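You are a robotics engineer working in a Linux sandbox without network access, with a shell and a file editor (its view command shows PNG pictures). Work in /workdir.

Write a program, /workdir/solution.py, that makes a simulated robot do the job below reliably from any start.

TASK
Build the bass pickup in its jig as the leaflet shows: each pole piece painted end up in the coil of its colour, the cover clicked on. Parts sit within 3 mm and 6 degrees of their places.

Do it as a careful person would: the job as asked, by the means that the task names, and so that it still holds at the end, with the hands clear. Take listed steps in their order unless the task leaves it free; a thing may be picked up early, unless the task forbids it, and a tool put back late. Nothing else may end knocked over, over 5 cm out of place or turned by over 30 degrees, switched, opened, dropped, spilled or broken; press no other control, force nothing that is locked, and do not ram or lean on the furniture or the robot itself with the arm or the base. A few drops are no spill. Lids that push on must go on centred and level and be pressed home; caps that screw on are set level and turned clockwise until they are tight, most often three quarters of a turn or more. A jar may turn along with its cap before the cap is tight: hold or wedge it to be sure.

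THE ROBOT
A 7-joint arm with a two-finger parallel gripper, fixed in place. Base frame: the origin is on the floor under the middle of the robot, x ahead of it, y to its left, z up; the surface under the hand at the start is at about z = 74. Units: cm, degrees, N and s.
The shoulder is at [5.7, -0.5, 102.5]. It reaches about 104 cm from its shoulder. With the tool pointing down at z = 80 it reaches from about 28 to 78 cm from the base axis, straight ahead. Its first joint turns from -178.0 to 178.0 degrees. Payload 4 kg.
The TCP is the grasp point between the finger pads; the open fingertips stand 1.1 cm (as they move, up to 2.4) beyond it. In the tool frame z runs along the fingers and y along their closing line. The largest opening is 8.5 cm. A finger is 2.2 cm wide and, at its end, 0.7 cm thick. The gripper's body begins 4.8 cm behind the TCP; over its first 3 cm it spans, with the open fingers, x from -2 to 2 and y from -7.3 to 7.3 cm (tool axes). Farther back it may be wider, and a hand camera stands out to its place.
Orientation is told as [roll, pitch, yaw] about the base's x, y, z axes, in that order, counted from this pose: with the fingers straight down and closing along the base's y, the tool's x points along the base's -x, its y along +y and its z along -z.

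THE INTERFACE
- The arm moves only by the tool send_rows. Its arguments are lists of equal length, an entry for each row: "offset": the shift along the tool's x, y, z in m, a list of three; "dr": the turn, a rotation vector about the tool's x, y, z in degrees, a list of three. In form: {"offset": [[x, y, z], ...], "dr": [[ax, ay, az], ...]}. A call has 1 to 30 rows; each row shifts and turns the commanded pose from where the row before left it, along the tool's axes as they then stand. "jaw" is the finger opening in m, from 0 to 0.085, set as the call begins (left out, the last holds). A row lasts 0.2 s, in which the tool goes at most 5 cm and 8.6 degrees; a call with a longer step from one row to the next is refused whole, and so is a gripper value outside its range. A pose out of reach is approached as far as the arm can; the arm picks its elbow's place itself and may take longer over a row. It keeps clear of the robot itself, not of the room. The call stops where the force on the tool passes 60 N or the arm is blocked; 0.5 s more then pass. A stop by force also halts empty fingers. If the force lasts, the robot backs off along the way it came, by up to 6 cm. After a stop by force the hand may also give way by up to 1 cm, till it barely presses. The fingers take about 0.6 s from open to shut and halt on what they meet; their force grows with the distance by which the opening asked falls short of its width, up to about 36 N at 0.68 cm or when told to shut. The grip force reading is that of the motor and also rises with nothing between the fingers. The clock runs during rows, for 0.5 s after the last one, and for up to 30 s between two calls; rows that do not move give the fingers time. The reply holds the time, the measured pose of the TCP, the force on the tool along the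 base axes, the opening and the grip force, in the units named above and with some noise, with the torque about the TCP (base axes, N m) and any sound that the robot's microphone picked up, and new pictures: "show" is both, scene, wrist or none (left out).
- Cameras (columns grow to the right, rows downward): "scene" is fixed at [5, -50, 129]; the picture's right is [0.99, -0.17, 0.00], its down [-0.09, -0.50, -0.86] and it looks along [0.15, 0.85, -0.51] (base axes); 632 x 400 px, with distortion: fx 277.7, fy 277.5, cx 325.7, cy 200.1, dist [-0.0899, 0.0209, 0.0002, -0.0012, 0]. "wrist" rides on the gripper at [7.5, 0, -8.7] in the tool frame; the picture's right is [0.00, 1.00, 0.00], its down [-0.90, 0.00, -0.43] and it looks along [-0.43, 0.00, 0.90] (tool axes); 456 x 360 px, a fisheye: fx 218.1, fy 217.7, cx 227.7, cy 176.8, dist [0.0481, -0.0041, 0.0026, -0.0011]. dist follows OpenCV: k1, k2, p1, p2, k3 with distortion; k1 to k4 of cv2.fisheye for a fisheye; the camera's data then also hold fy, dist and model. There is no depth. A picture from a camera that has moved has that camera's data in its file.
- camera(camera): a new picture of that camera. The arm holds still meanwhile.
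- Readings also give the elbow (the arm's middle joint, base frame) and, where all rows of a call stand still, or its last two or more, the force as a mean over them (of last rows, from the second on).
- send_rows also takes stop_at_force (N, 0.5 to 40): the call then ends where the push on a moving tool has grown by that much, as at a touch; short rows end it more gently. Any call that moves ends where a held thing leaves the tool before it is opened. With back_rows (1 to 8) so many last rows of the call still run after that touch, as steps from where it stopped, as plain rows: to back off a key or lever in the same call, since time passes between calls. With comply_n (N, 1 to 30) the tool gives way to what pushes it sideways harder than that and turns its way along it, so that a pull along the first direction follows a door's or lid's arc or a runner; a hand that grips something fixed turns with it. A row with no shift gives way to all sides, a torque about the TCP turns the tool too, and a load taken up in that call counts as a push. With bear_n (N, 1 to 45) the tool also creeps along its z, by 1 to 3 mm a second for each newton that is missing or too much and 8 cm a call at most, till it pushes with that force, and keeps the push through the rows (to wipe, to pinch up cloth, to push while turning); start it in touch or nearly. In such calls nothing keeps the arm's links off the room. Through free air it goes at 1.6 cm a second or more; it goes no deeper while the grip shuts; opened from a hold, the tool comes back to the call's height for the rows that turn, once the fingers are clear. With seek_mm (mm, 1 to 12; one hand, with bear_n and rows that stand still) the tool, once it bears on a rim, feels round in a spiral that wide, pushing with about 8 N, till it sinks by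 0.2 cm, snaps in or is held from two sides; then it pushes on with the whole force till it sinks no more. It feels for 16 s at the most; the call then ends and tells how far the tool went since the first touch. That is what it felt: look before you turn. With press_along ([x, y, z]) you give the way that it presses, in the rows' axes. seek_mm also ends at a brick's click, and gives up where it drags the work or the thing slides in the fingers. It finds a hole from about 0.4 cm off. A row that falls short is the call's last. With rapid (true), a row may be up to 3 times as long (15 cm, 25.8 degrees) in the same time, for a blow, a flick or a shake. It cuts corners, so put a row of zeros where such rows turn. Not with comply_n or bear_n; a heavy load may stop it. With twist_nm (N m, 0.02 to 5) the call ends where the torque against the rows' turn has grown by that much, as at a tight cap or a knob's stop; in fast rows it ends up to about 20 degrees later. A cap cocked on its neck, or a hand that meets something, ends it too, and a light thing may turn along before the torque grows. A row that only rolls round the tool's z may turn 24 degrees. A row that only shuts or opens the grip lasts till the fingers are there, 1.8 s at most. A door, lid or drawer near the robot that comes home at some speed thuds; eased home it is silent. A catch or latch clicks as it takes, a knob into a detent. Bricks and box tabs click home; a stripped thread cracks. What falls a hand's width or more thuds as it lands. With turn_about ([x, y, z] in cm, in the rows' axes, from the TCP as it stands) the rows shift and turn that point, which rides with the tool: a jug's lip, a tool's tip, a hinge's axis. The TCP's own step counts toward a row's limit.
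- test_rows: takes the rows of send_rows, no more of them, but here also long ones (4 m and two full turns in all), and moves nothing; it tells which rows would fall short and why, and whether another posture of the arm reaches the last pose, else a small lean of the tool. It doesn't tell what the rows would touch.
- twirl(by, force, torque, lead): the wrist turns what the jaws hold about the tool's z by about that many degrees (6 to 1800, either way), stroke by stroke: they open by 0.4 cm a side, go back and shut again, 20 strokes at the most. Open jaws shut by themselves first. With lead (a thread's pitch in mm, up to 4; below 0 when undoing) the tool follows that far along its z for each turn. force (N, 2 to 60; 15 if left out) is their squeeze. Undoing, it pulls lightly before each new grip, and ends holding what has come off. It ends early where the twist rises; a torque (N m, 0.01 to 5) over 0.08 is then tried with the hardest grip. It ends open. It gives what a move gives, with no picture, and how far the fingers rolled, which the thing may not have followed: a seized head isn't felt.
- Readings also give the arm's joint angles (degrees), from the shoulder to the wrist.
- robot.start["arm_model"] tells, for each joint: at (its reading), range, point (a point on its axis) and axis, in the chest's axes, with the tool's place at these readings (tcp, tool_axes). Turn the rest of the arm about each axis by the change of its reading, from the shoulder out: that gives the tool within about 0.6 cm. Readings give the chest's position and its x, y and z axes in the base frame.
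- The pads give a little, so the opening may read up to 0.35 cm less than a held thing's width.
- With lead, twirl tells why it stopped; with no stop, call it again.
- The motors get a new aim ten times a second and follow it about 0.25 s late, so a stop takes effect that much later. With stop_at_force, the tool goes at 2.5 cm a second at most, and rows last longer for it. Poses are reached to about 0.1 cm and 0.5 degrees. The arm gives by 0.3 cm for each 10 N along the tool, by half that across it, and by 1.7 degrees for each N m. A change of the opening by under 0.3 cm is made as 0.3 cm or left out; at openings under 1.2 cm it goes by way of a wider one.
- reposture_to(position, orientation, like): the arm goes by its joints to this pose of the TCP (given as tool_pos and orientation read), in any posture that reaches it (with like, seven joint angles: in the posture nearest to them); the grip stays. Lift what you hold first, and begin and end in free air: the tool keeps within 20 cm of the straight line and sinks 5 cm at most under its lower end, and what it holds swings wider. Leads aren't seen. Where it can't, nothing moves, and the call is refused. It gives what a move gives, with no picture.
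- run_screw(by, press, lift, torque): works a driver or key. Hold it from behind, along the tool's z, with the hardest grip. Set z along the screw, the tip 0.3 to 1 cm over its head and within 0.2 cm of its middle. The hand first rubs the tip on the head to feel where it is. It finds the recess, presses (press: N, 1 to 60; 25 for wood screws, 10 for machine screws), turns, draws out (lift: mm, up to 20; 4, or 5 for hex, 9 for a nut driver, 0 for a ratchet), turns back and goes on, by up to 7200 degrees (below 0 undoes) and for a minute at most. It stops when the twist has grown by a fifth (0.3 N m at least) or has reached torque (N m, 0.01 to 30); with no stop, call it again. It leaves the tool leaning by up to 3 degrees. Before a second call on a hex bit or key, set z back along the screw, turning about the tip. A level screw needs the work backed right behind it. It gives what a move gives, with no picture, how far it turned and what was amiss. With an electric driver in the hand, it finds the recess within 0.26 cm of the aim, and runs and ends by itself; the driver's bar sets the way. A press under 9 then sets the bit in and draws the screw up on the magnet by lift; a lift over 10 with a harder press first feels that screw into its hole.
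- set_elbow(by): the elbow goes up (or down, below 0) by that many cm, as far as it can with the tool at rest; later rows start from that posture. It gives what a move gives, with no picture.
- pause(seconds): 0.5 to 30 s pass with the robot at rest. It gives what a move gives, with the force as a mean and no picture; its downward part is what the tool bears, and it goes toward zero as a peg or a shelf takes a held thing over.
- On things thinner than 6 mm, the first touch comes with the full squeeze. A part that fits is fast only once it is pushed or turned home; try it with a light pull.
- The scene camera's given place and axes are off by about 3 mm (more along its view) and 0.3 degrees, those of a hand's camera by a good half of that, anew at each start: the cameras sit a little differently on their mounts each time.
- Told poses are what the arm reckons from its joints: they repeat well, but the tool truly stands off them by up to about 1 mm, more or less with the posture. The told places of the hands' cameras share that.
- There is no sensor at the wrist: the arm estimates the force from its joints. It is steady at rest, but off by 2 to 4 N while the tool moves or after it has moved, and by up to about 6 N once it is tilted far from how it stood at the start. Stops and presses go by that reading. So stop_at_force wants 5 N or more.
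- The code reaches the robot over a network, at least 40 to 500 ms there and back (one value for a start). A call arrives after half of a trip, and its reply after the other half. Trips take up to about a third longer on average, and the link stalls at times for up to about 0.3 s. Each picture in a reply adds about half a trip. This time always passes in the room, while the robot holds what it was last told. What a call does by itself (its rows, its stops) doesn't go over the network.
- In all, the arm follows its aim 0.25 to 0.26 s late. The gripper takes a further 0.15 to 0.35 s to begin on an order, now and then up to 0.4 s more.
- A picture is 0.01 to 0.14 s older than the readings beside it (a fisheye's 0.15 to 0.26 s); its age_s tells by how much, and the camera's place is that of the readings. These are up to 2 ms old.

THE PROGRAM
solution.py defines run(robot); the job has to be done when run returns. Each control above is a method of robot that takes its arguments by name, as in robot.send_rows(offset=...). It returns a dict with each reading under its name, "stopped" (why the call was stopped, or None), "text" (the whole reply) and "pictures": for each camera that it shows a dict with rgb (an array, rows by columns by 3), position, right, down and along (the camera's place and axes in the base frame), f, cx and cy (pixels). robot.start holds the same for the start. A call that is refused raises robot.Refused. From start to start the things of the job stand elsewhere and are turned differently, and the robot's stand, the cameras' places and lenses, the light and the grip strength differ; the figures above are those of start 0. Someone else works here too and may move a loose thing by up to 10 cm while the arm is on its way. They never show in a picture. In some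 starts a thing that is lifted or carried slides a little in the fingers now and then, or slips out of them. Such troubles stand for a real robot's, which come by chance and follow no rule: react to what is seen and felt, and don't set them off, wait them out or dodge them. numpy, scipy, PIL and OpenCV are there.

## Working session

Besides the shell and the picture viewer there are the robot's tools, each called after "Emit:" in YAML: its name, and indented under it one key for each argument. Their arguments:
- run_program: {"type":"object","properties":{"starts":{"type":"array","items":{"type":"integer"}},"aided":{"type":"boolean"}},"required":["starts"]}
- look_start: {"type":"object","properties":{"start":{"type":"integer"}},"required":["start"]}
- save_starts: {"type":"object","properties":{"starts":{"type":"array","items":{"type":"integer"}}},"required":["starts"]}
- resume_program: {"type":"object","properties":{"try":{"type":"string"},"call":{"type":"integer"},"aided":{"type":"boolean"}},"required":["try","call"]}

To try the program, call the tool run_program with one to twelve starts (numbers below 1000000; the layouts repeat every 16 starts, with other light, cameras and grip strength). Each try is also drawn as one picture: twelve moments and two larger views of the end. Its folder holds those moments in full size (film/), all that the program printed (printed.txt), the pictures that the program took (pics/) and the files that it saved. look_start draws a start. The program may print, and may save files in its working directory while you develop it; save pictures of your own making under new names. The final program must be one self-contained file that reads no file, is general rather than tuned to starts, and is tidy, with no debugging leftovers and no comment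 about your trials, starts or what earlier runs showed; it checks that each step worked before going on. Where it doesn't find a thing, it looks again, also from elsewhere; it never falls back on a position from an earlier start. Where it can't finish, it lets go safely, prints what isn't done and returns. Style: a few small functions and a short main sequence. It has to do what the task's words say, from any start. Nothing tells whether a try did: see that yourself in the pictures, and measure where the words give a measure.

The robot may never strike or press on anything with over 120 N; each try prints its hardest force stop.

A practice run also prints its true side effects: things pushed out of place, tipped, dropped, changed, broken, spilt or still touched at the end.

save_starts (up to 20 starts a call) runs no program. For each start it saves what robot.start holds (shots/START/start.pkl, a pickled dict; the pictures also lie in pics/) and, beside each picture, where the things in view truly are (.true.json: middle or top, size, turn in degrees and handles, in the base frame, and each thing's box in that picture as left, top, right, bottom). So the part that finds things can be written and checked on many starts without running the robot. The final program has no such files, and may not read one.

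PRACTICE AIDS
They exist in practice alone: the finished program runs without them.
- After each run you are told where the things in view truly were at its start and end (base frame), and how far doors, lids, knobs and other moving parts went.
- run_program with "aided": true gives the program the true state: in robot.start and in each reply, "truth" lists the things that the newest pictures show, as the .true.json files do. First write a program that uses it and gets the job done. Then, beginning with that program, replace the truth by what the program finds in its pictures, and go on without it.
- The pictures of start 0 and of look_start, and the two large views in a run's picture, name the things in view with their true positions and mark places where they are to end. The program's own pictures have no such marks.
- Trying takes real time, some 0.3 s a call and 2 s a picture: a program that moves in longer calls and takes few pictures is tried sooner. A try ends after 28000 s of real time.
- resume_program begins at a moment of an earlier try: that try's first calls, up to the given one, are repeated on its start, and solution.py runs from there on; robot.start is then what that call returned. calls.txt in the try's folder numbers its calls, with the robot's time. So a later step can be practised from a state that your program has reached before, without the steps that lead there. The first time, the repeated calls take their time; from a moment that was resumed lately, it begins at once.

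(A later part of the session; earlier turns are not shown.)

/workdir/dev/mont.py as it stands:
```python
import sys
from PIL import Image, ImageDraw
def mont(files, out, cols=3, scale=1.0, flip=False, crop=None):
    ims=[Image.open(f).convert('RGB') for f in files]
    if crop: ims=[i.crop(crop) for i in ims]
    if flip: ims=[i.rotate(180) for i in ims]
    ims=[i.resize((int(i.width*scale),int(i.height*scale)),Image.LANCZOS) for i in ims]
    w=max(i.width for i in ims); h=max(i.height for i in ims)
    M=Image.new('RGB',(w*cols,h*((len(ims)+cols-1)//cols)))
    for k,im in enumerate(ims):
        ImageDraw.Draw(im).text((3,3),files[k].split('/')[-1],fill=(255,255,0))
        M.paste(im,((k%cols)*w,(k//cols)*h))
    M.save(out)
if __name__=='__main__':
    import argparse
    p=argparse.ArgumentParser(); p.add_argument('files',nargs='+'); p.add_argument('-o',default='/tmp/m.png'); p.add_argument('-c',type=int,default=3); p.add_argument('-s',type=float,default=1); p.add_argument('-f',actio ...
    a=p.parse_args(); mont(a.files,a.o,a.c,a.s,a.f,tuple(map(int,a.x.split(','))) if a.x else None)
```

View /tmp/m1.png

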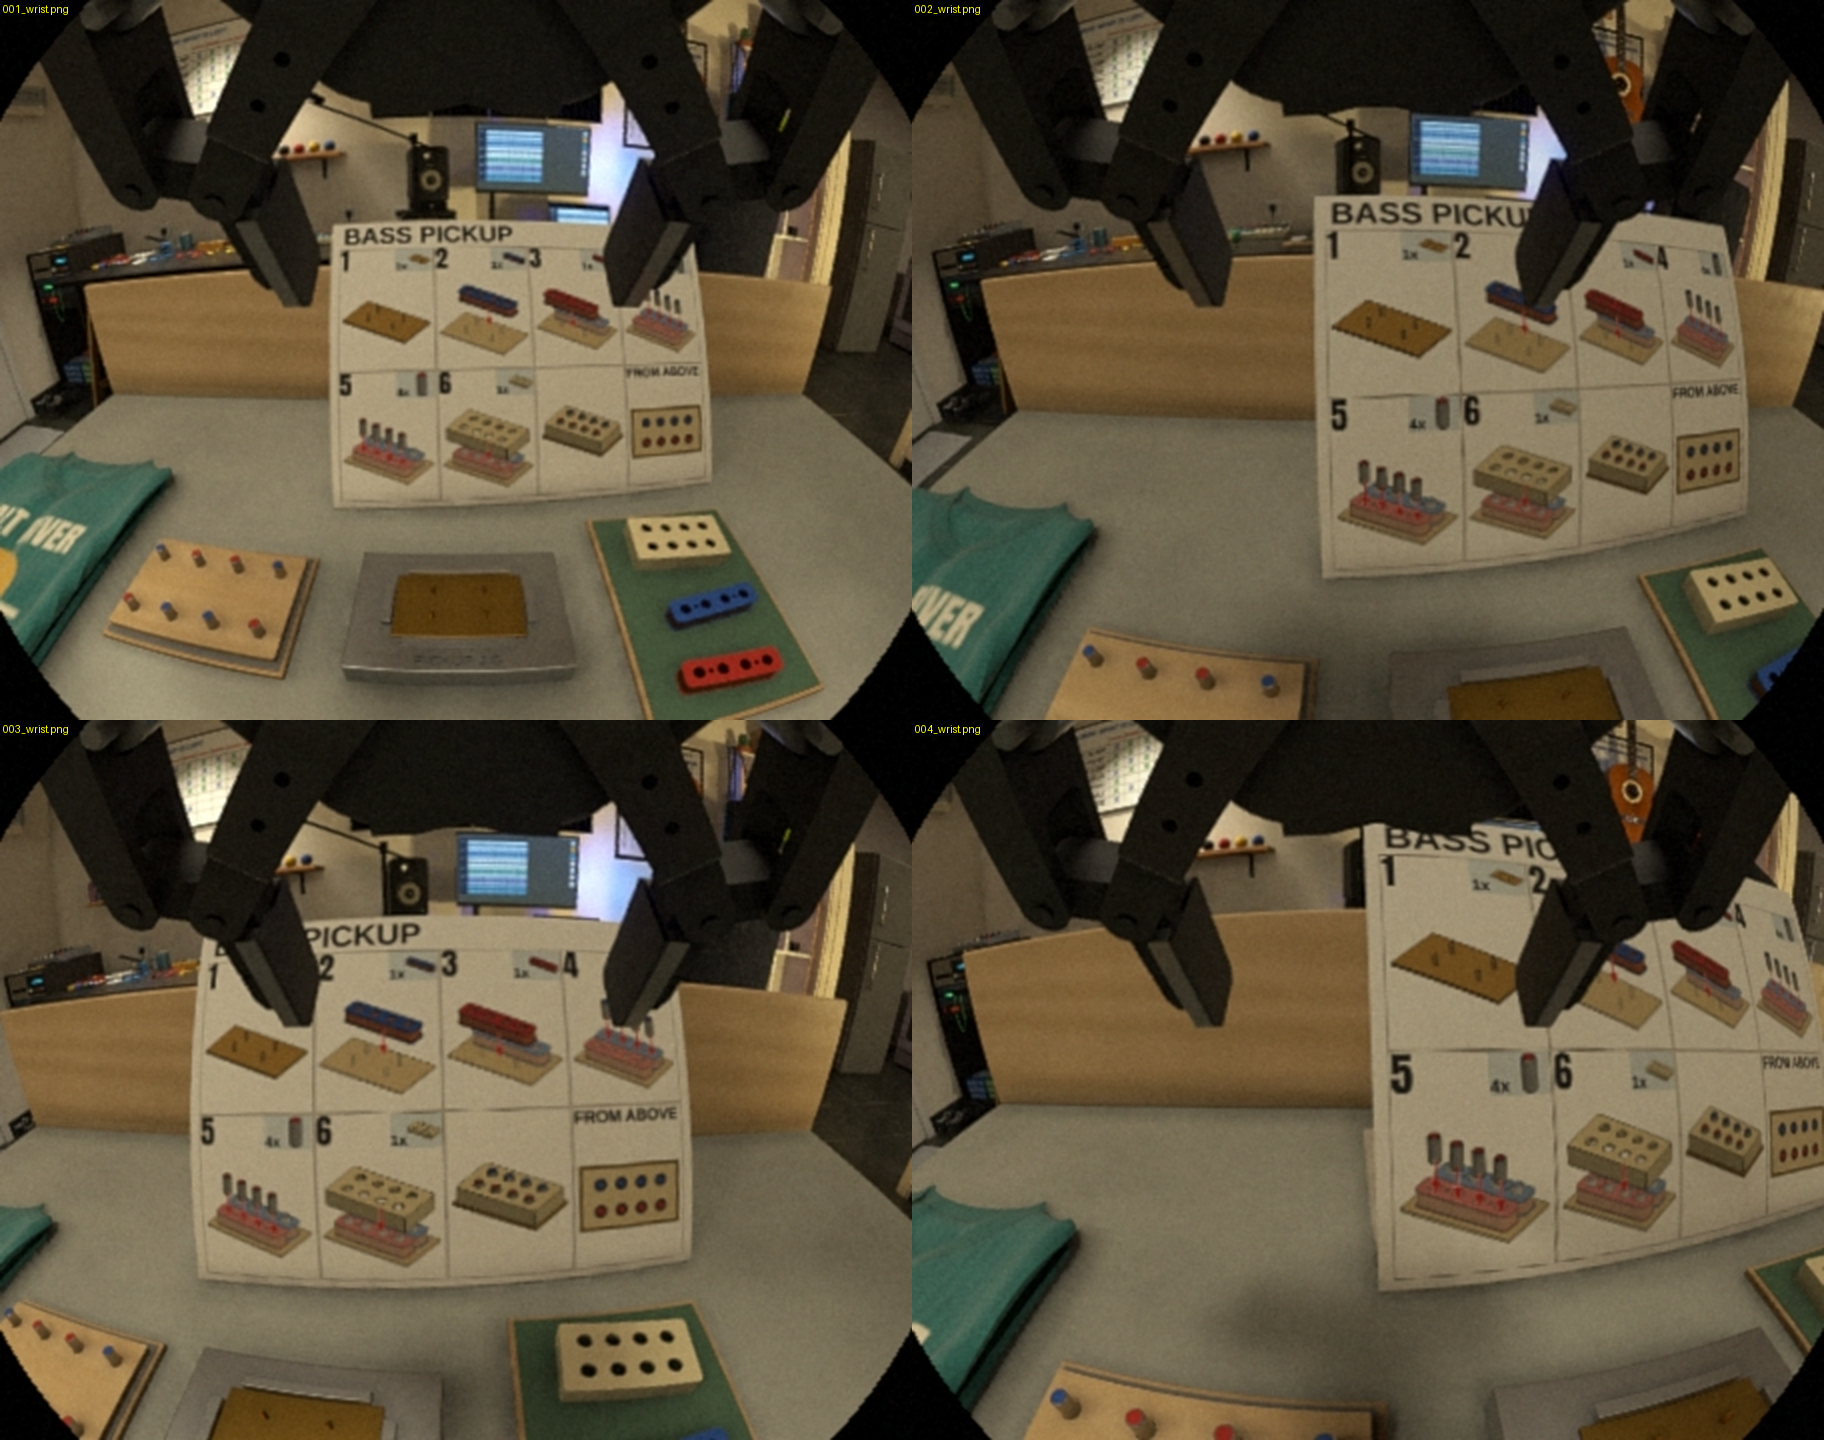

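View /tmp/m2.png

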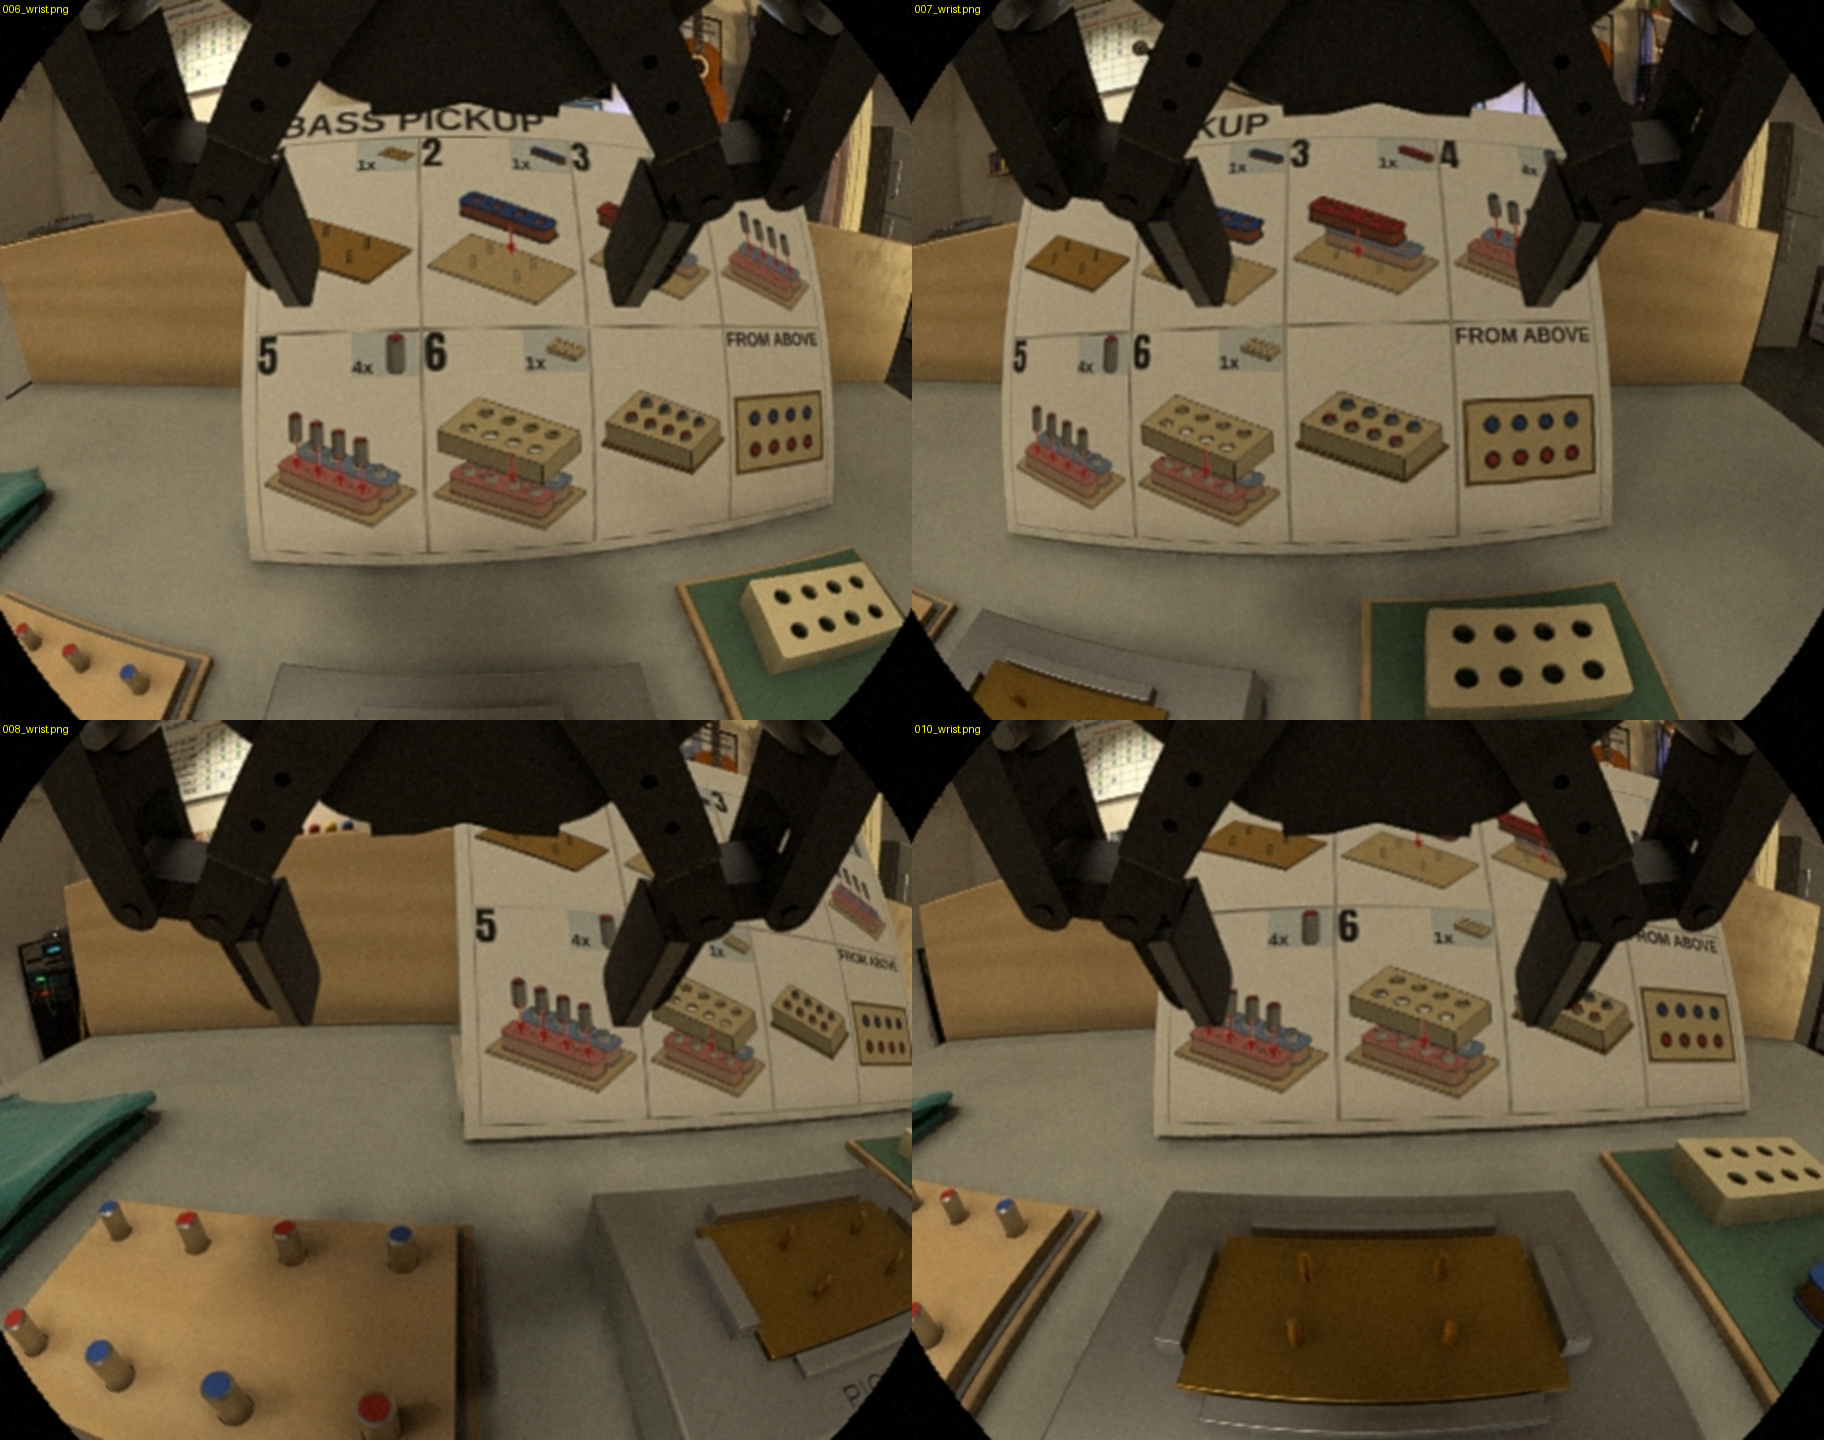

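```bash
cd /workdir/runs/003_start7/pics; python3 /workdir/dev/mont.py 012_wrist.png 014_wrist.png 015_wrist.png 016_wrist.png -c 2 -s 2 -f -o /tmp/m1.png;  python3 /workdir/dev/mont.py 018_wrist.png 019_wrist.png 020_wrist.png 022_wrist.png -c 2 -s 2 -f -o /tmp/m2.png; python3 /workdir/dev/mont.py 011_wrist.png 024_wrist.png 026_wrist.png 027_wrist.png -c 2 -s 2 -f -o /tmp/m3.png
```

```text
(no output)
```

View /tmp/m1.png

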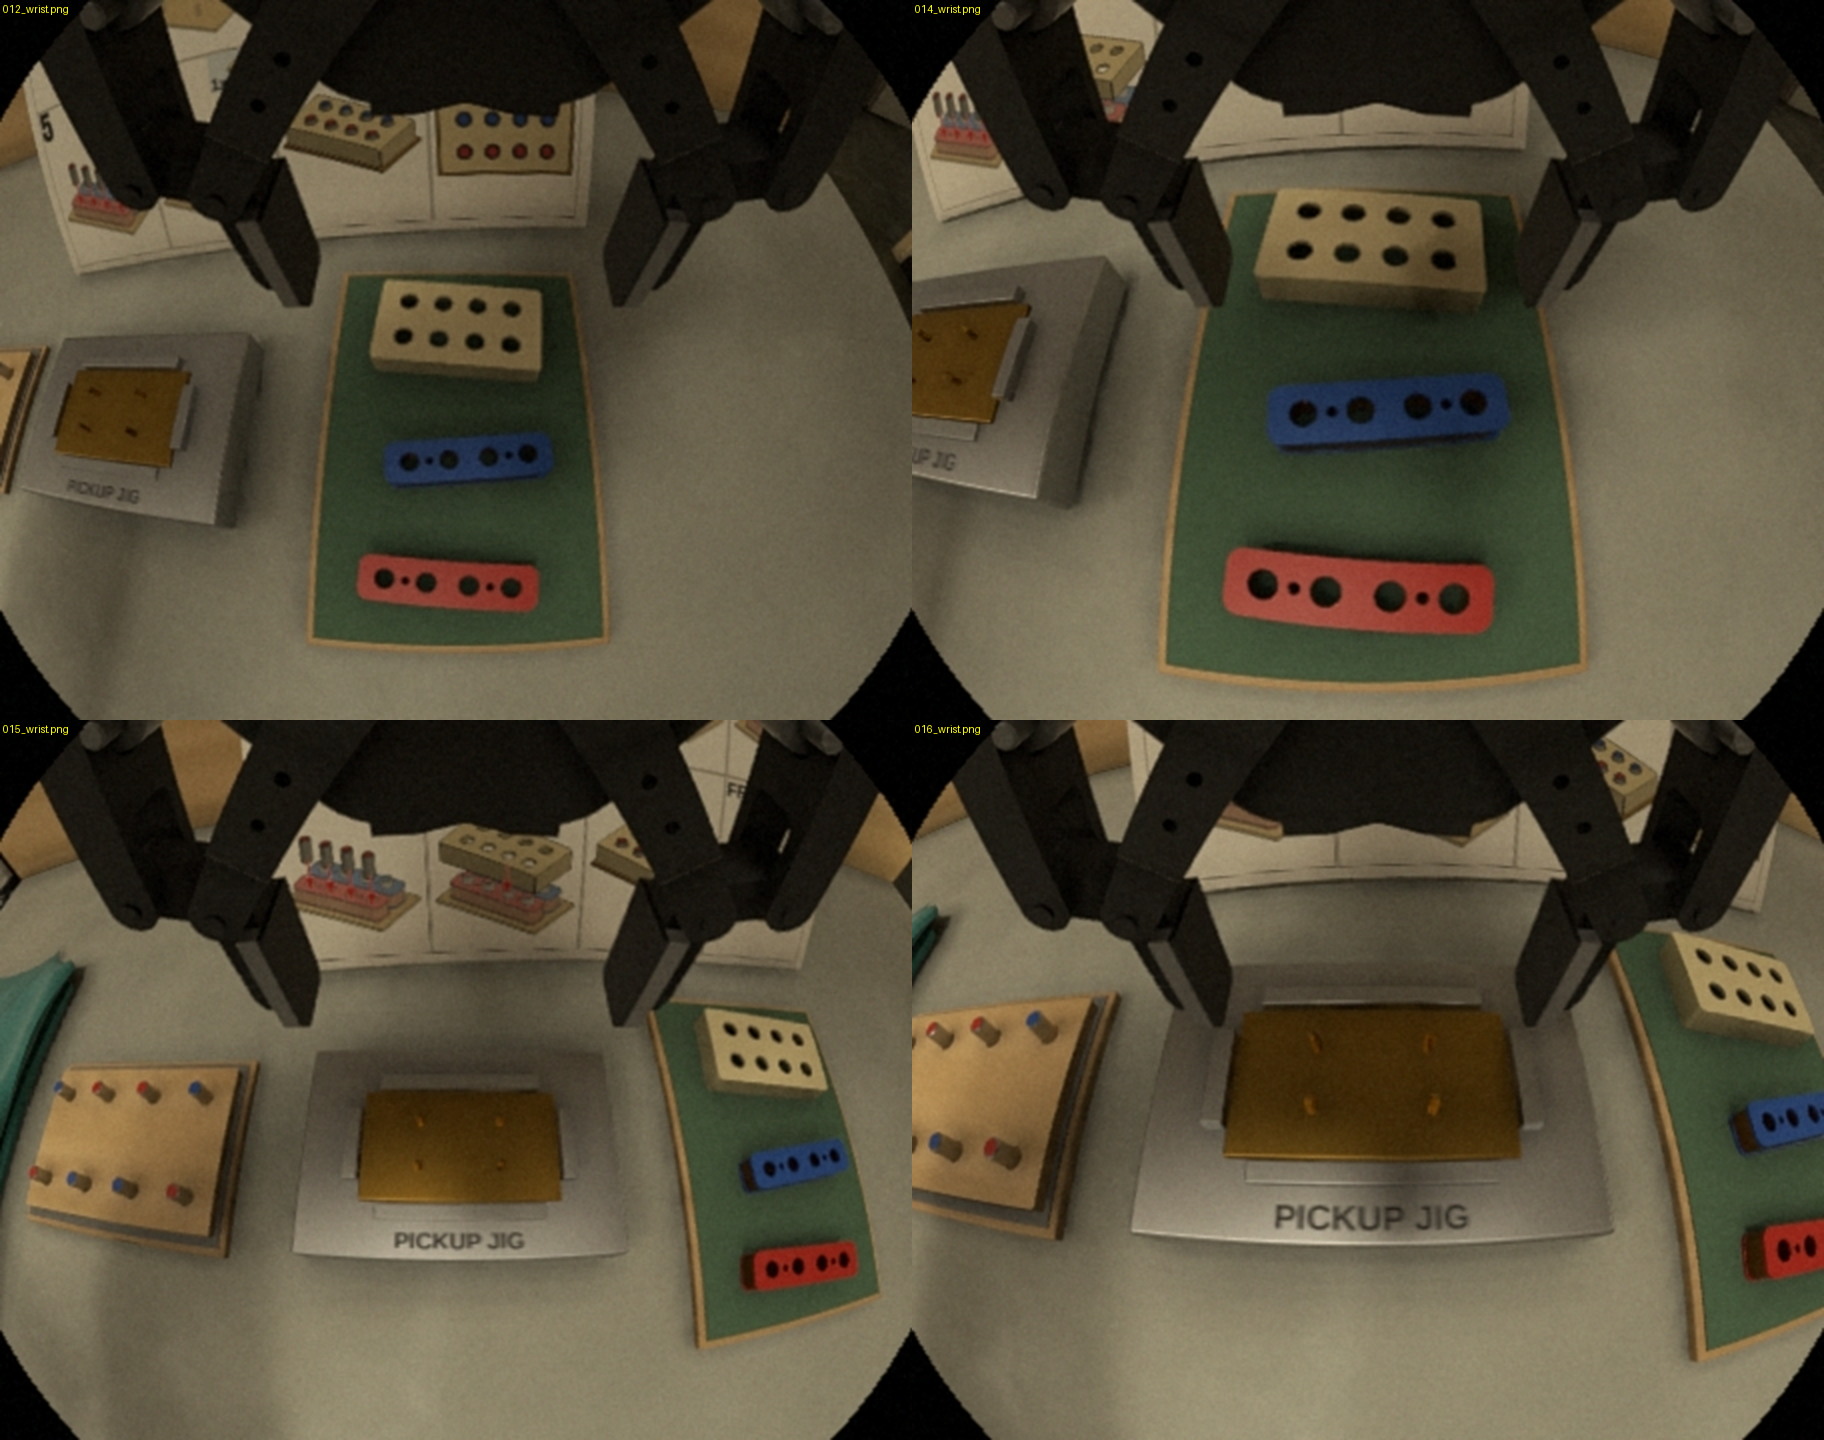

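View /tmp/m2.png

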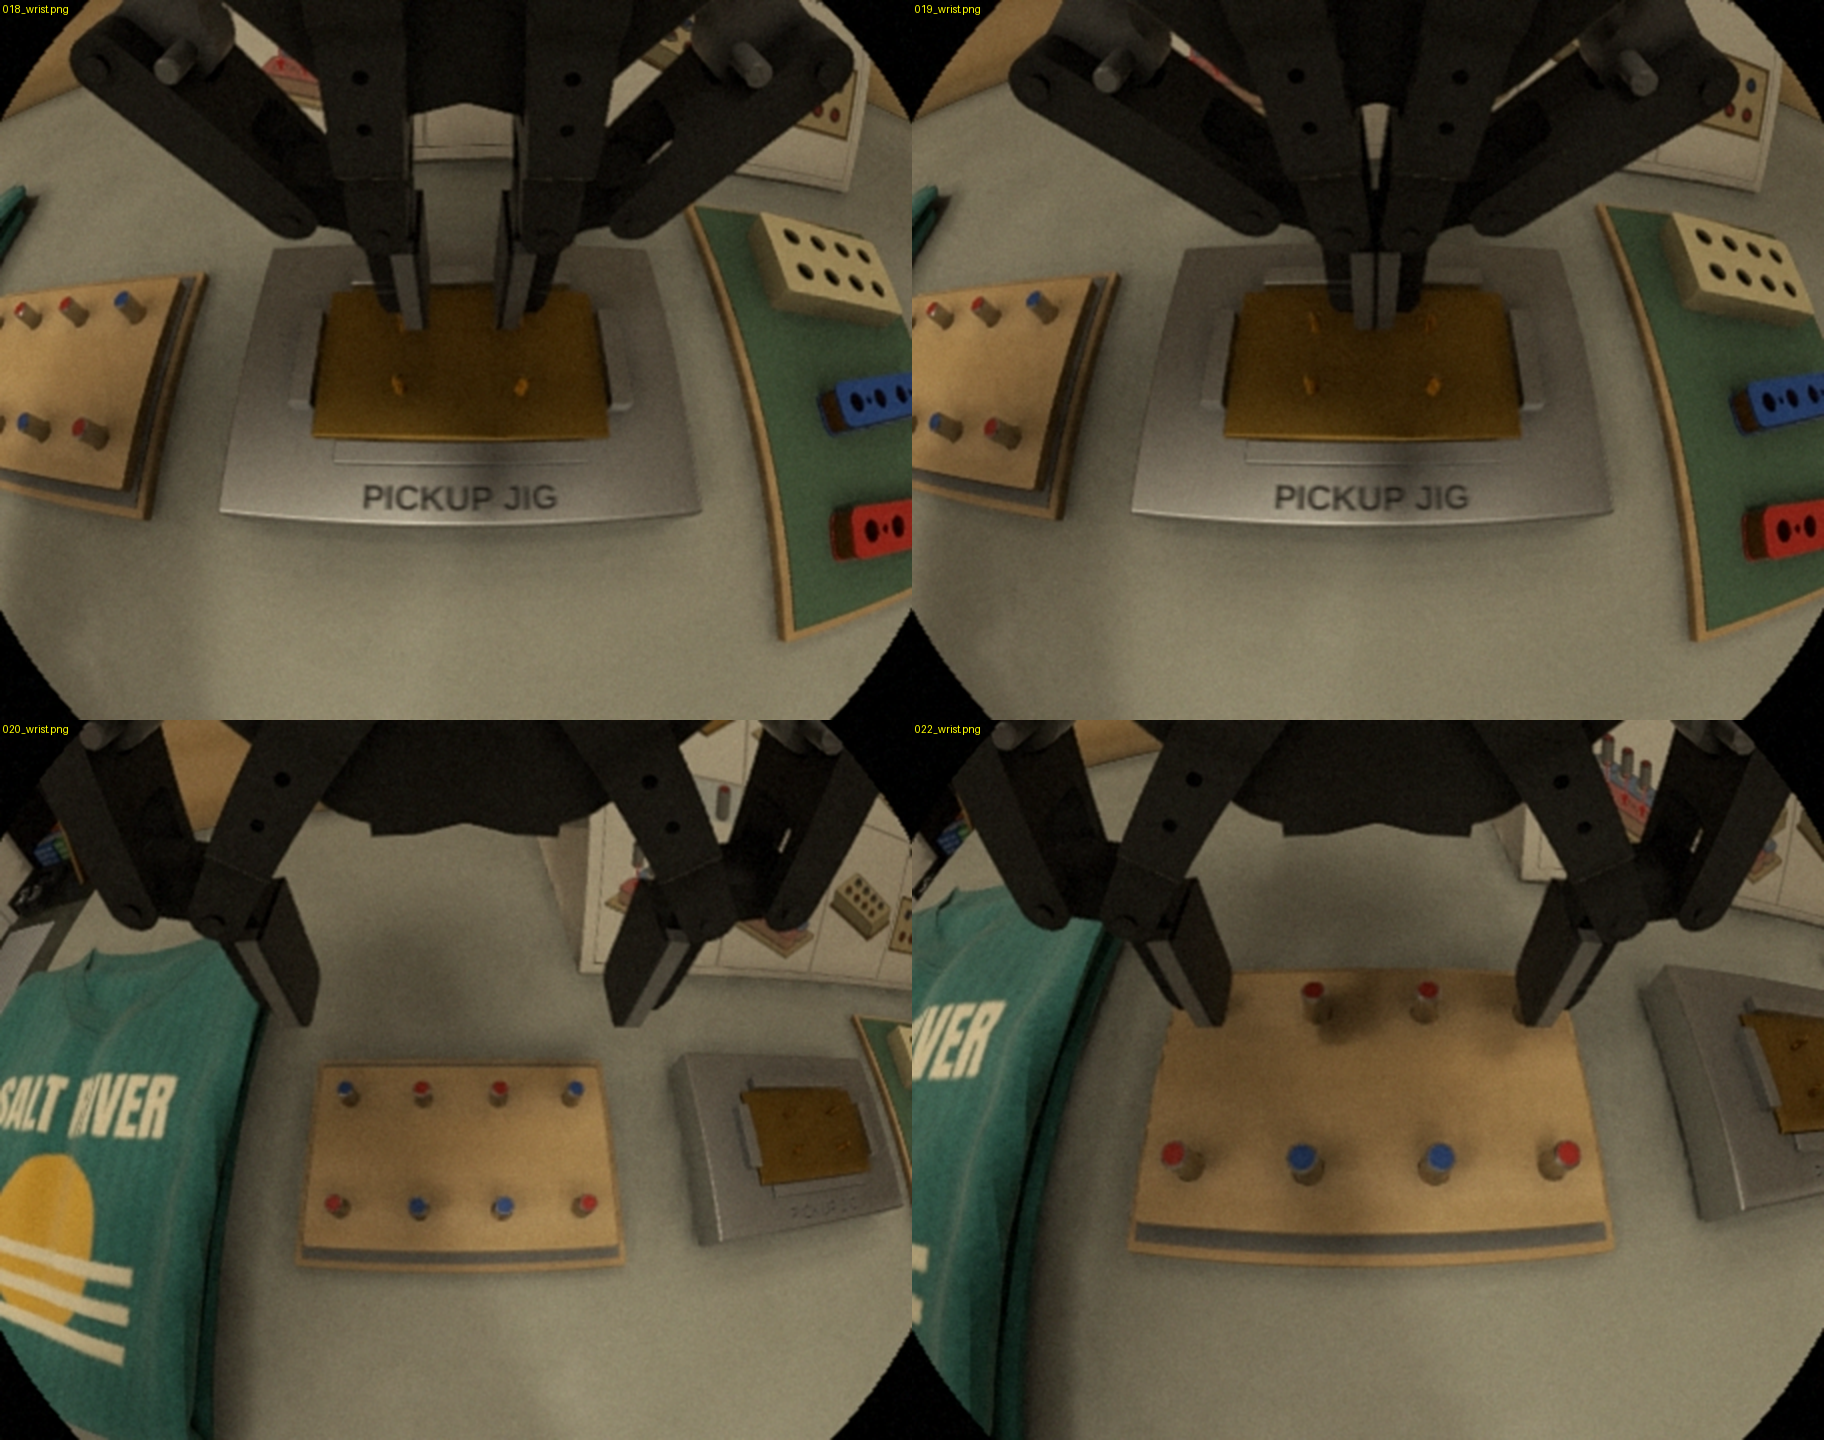

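View /tmp/m3.png

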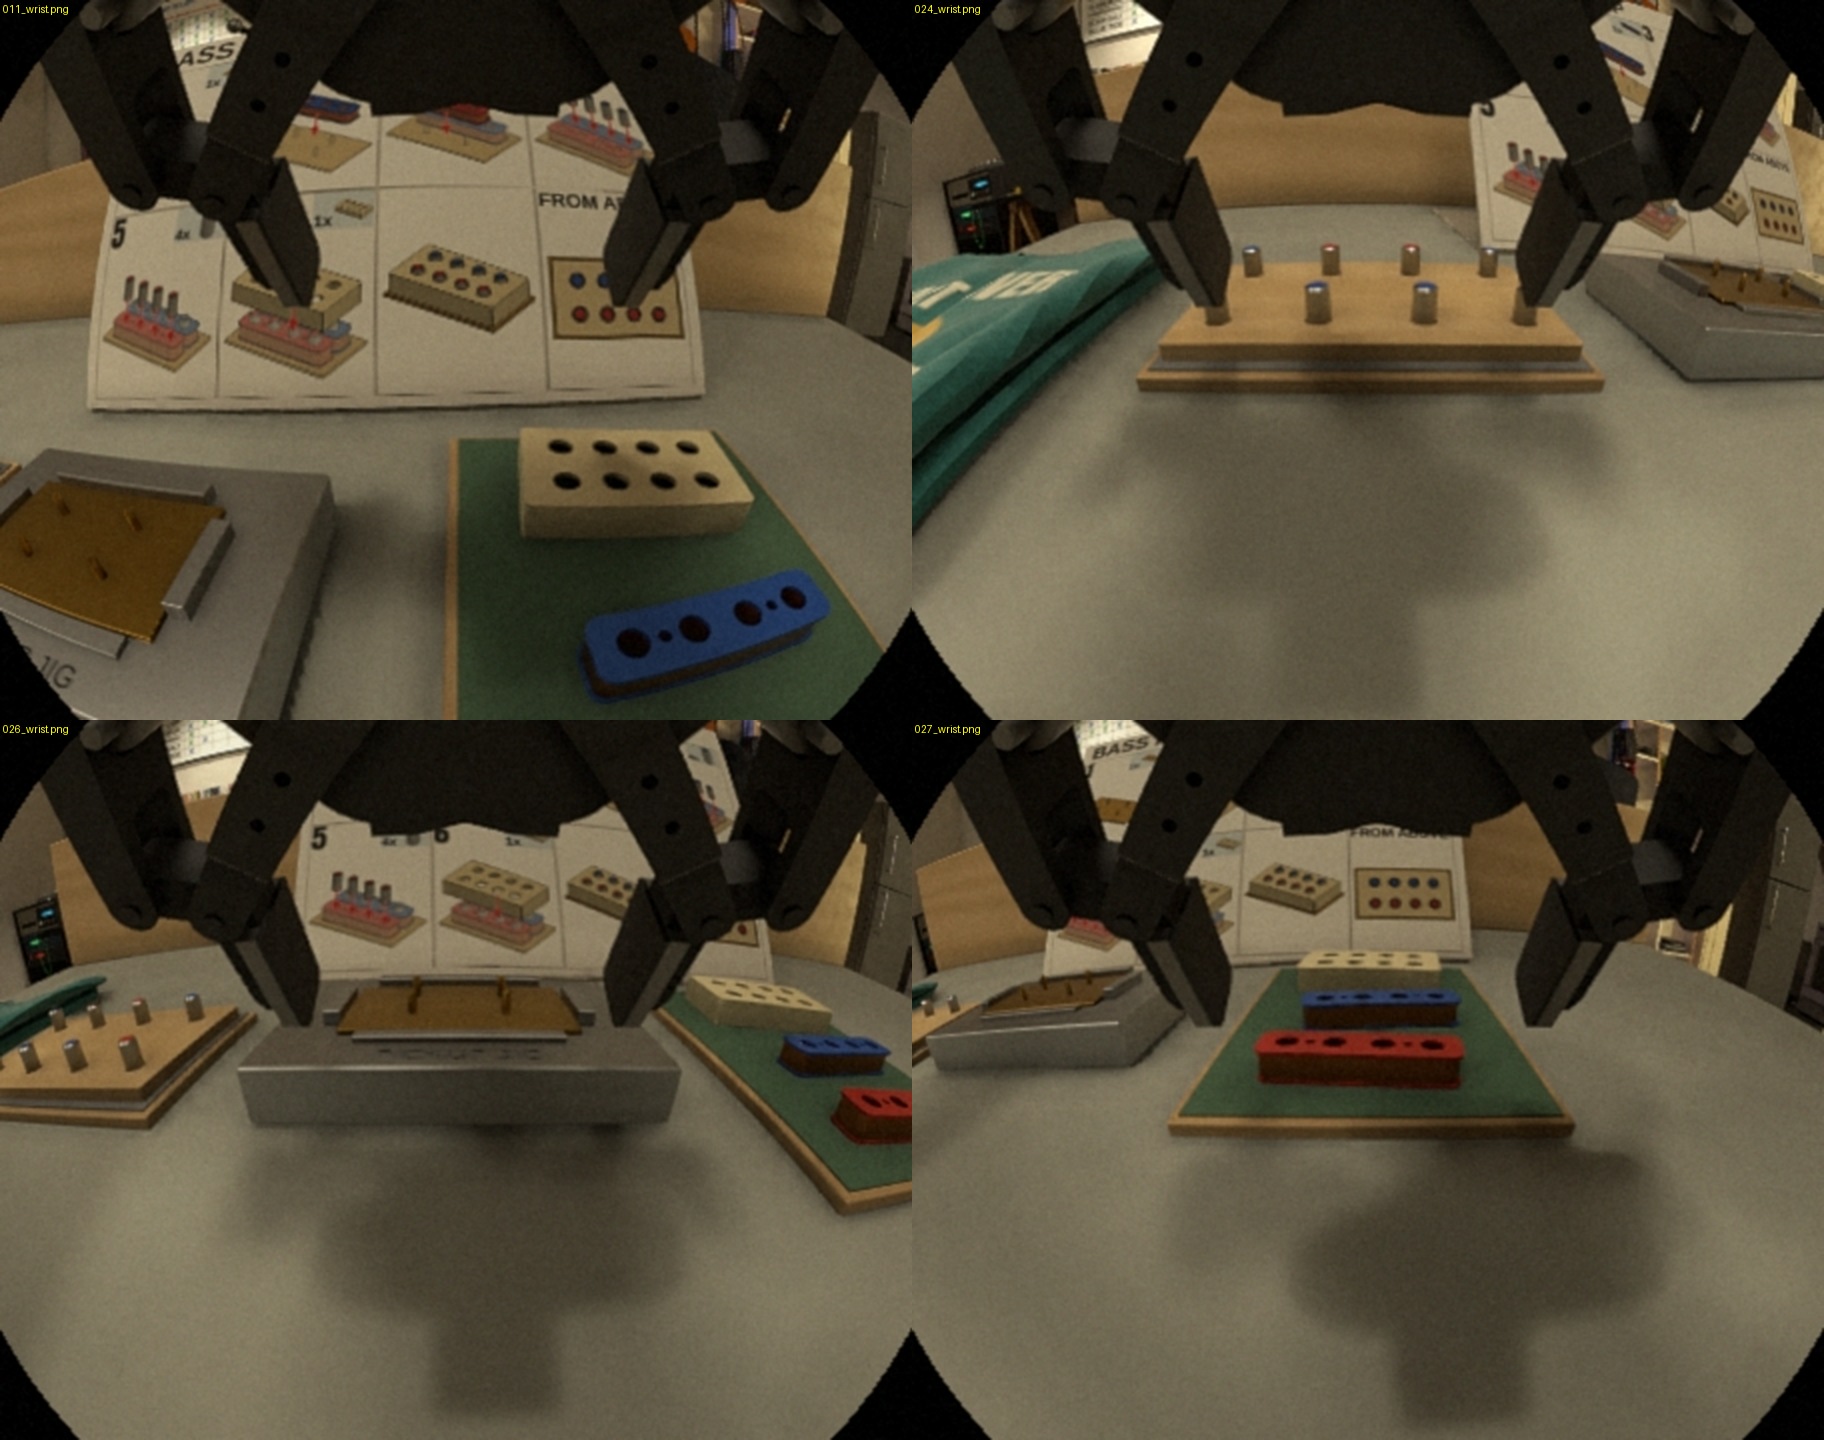

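```bash
cd /workdir; cat > dev/vis.py <<'EOF'
import numpy as np, cv2, json, pickle
from PIL import Image
from scipy.spatial.transform import Rotation as Rot
def load(path):
    d=json.load(open(path.replace('.png','.json')))
    d={k:(np.array(v) if isinstance(v,list) else v) for k,v in d.items()}
    d['rgb']=np.array(Image.open(path).convert('RGB'))
    return d
def camT(p):
    T=np.eye(4); T[:3,:3]=Rot.from_matrix(np.c_[p['right'],p['down'],p['along']]).as_matrix(); T[:3,3]=p['position']; return T
def proj(p,X,T=None):
    T=camT(p) if T is None else T
    c=(np.asarray(X,float)-T[:3,3])@T[:3,:3]
    r=np.hypot(c[...,0],c[...,1])+1e-12; th=np.arctan2(r,c[...,2]); k=p['dist']; t2=th*th
    d=th*(1+t2*(k[0]+t2*(k[1]+t2*(k[2]+t2*k[3]))))/r
    return np.stack([p['f']*d*c[...,0]+p['cx'],p['fy']*d*c[...,1]+p['cy']],-1)
def ortho(p,c,z,half,res,T=None):
    xs=c[0]+np.arange(half[0],-half[0],-res); ys=c[1]+np.arange(half[1],-half[1],-res)
    X=np.stack(np.broadcast_arrays(xs[:,None],ys[None],z),-1)
    uv=proj(p,X,T).astype(np.float32)
    return cv2.remap(p['rgb'],uv[...,0],uv[...,1],cv2.INTER_CUBIC)
def grid(im,res,step=1.0):
    im=im.copy(); h,w=im.shape[:2]; n=int(round(step/res))
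    for i in range((h//2)%n,h,n): im[i,::4]=(255,255,0)
    for j in range((w//2)%n,w,n): im[::4,j]=(255,255,0)
    return im
EOF
cat > /tmp/a.py <<'EOF'
import sys; sys.path.insert(0,'/workdir/dev')
from vis import *
d='/workdir/runs/003_start7/pics/'
ims=[]
for f,c,z in [('014',(53.5,-31.5),76.2),('014',(67,-32),76.5),('016',(61,-12),76.8),('010',(61,-12),76.8),('016',(61,-12),77.9),('022',(58,9),76.9)]:
    p=load(d+f+'_wrist.png'); ims.append(grid(ortho(p,c,z,(4,7),0.0166667),0.0166667))
M=np.vstack([np.hstack(ims[i:i+2]) for i in (0,2,4)])
M=(255*(M/255.)**0.7).astype(np.uint8)
Image.fromarray(M).save('/tmp/m1.png')
EOF
python3 /tmp/a.py
```

```text
(no output)
```

View /tmp/m1.png

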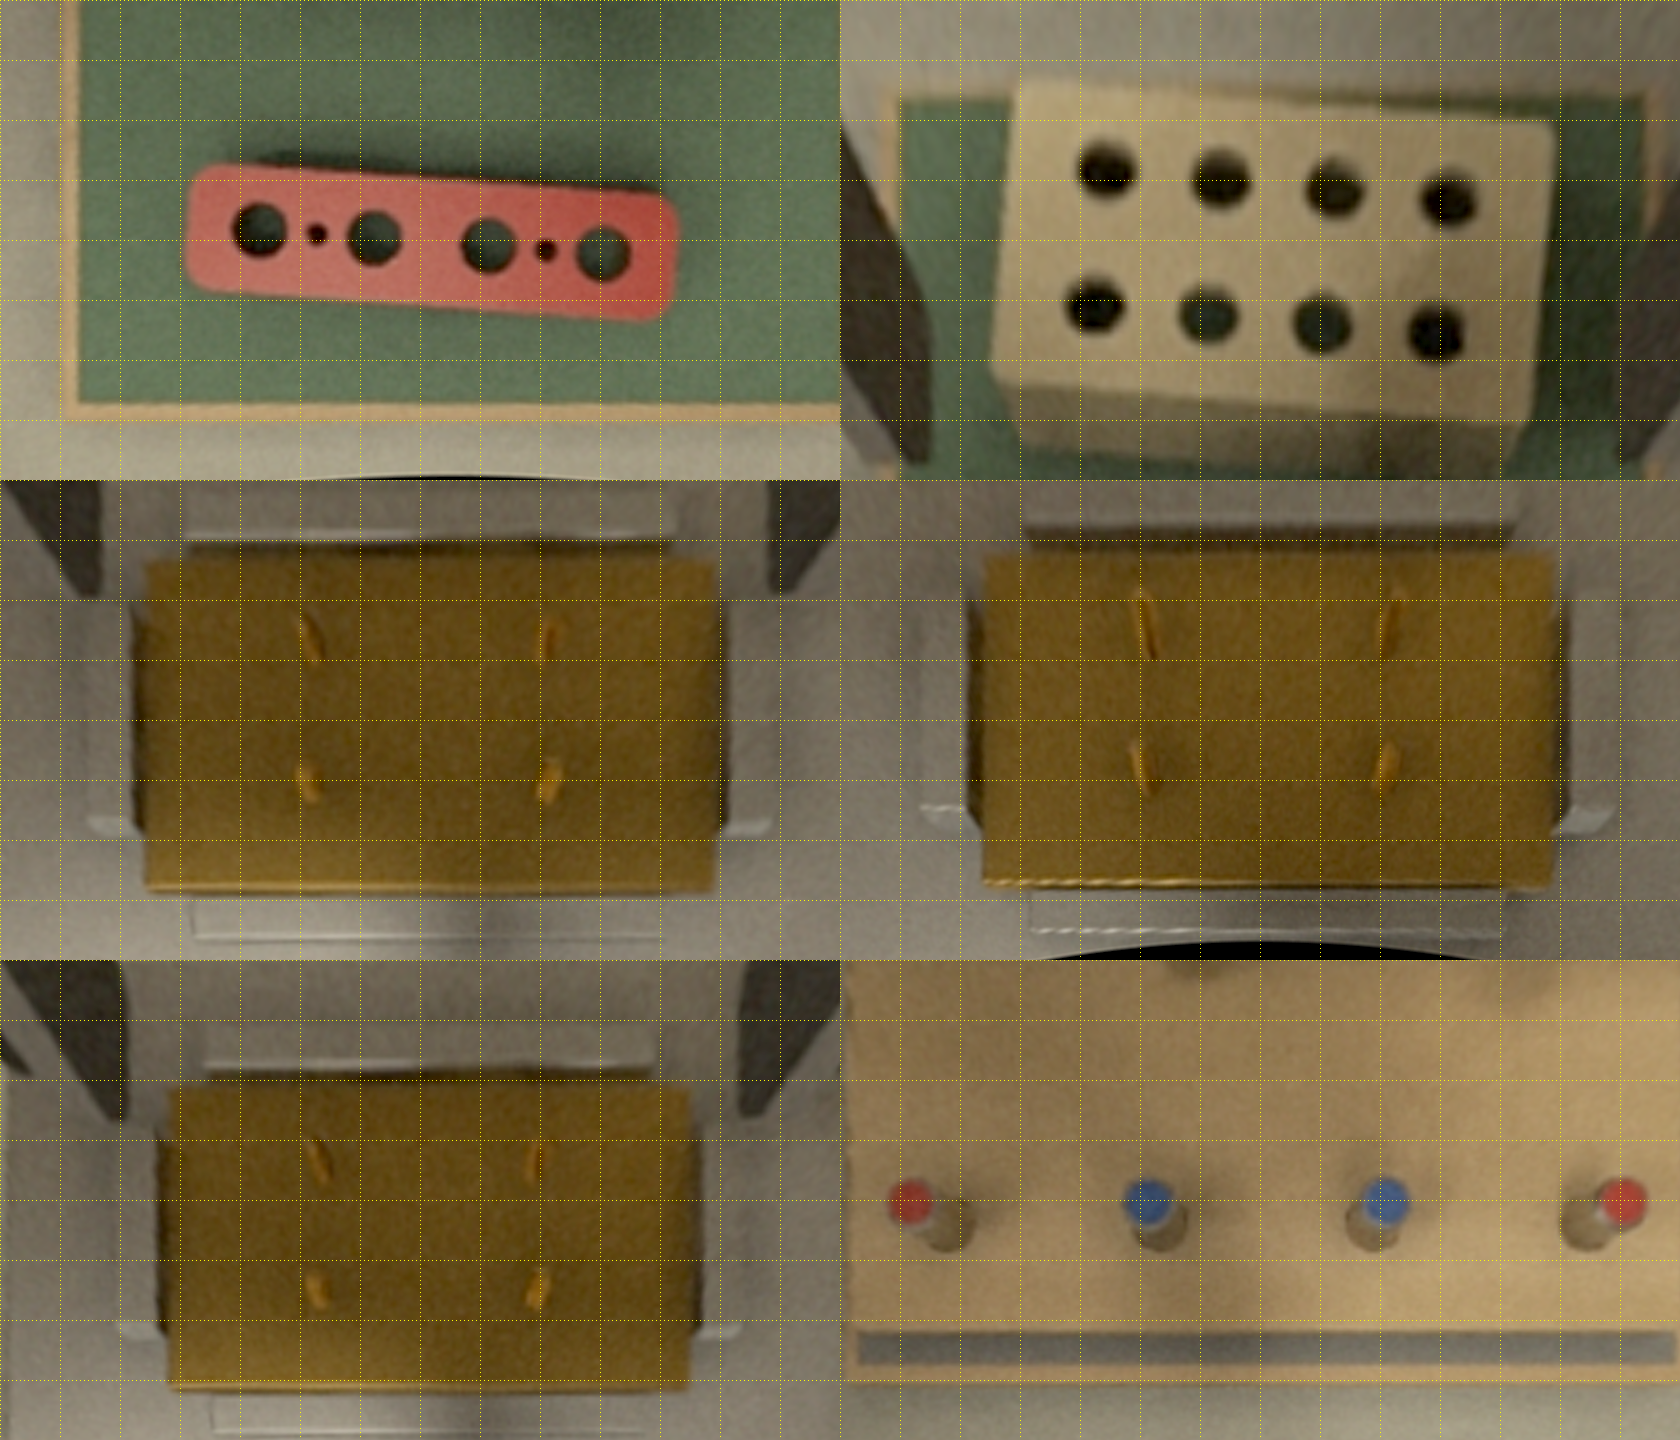

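```bash
cd /workdir; cat > dev/base.py <<'EOF'
import numpy as np, cv2, pickle
from scipy.spatial.transform import Rotation as Rot
R0 = np.diag([-1., 1., -1.])
def rot(roll=0., pitch=0., yaw=0.):
    return Rot.from_euler('xyz', [roll, pitch, yaw], degrees=True).as_matrix() @ R0
def lean(yaw, px=0., py=0.):
    return Rot.from_rotvec([py, -px, 0], degrees=True).as_matrix() @ rot(0, 0, yaw)
class Arm:
    def __init__(s, robot):
        s.robot = robot; s.log=[]; s.take(robot.start)
    def take(s, r):
        s.r = r; s.p = np.array(r['tool_pos']); s.R = rot(*r['orientation']); s.log.append(r)
    def go(s, p, R=None, step=4., turn=8., still=0, tag='', **kw):
        R = s.R if R is None else R
        p = np.array(p, float)
        rv = Rot.from_matrix(s.R.T @ R).as_rotvec(degrees=True)
        n = max(1, int(np.ceil(max(np.linalg.norm(p - s.p) / step, np.linalg.norm(rv) / turn))))
        d = (p - s.p) / n
        off, dr = [], []
        Rk = s.R.copy()
        for i in range(n):
            off.append((Rk.T @ d / 100).tolist()); dr.append((rv / n).tolist())
            Rk = Rk @ Rot.from_rotvec(rv / n, degrees=True).as_matrix()
        off += [[0,0,0]]*still; dr += [[0,0,0]]*still
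        while off:
            k = dict(kw)
            if len(off) > 30: k.pop('show', None)
            r = s.robot.send_rows(offset=off[:30], dr=dr[:30], **k)
            off, dr = off[30:], dr[30:]
            s.take(r)
            if r['stopped']: break
        print(tag, len(s.log)-1, np.round(p,2), 'err', np.round(s.p-p,2), np.round(Rot.from_matrix(s.R@R.T).as_rotvec(degrees=True),1), 'F', r['ft_force'], r['width'], r['finger_force'], r['stopped'], r['time'], [int(j) for j in r['joint angles']])
        return r
EOF
cat dev/base.py > solution.py; cat >> solution.py <<'EOF'
def run(robot):
    a = Arm(robot)
    J = np.array([61,-12,0.])
    a.go([55,-10,100], lean(90))
    a.go([55,-10,100], lean(180,20), still=2, show='wrist')
    for name,c,z in [('rack',J+[0,21,0],81.5),('jig',J,80.5),('board',J+[-2,-20,0],80.5)]:
        a.go([*c[:2],90], lean(180))
        for yaw in (180,90,180,270):
            a.go([*c[:2],z+1], lean(yaw), still=2, show='wrist')
            R=lean(yaw)
            a.go(np.r_[c[:2],z]-R[:,0]*7.5, R, still=2, show='wrist')
        a.go([*c[:2],90], lean(180), still=2, show='wrist')
        a.go([c[0]+2,c[1],z+2], lean(180,25), still=2, show='wrist')
        a.go([*c[:2],90], lean(180))
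    print('precision')
    for p in ([48,-12,85],[48,-12,80],[48.1,-12,80],[48.1,-12.05,80],[48.1,-12.05,79]):
        for k in range(3): a.go(p, lean(90), still=1)
    print('touch')
    for w in (0.085,0.06,0.04,0.02,0.01,0.0):
        a.go([48,-12,77], lean(90), jaw=w, still=5, show='wrist')
        r=a.go([48,-12,74.5], lean(90), step=0.085, stop_at_force=5)
        if w==0.085: print(r['text'])
        r=a.go(a.p, still=3)
        r=a.go(a.p-[0,0,0.15], still=3)
        r=a.go(a.p-[0,0,0.15], still=3)
    print(r['text'], r.keys())
    a.go([48,-12,85], lean(90), jaw=0.085)
    print(robot.test_rows(offset=[[0,-0.5,0]],dr=[[0,0,0]]))
    pickle.dump(a.log, open('log.pkl','wb'))
EOF
```

```text
(no output)
```

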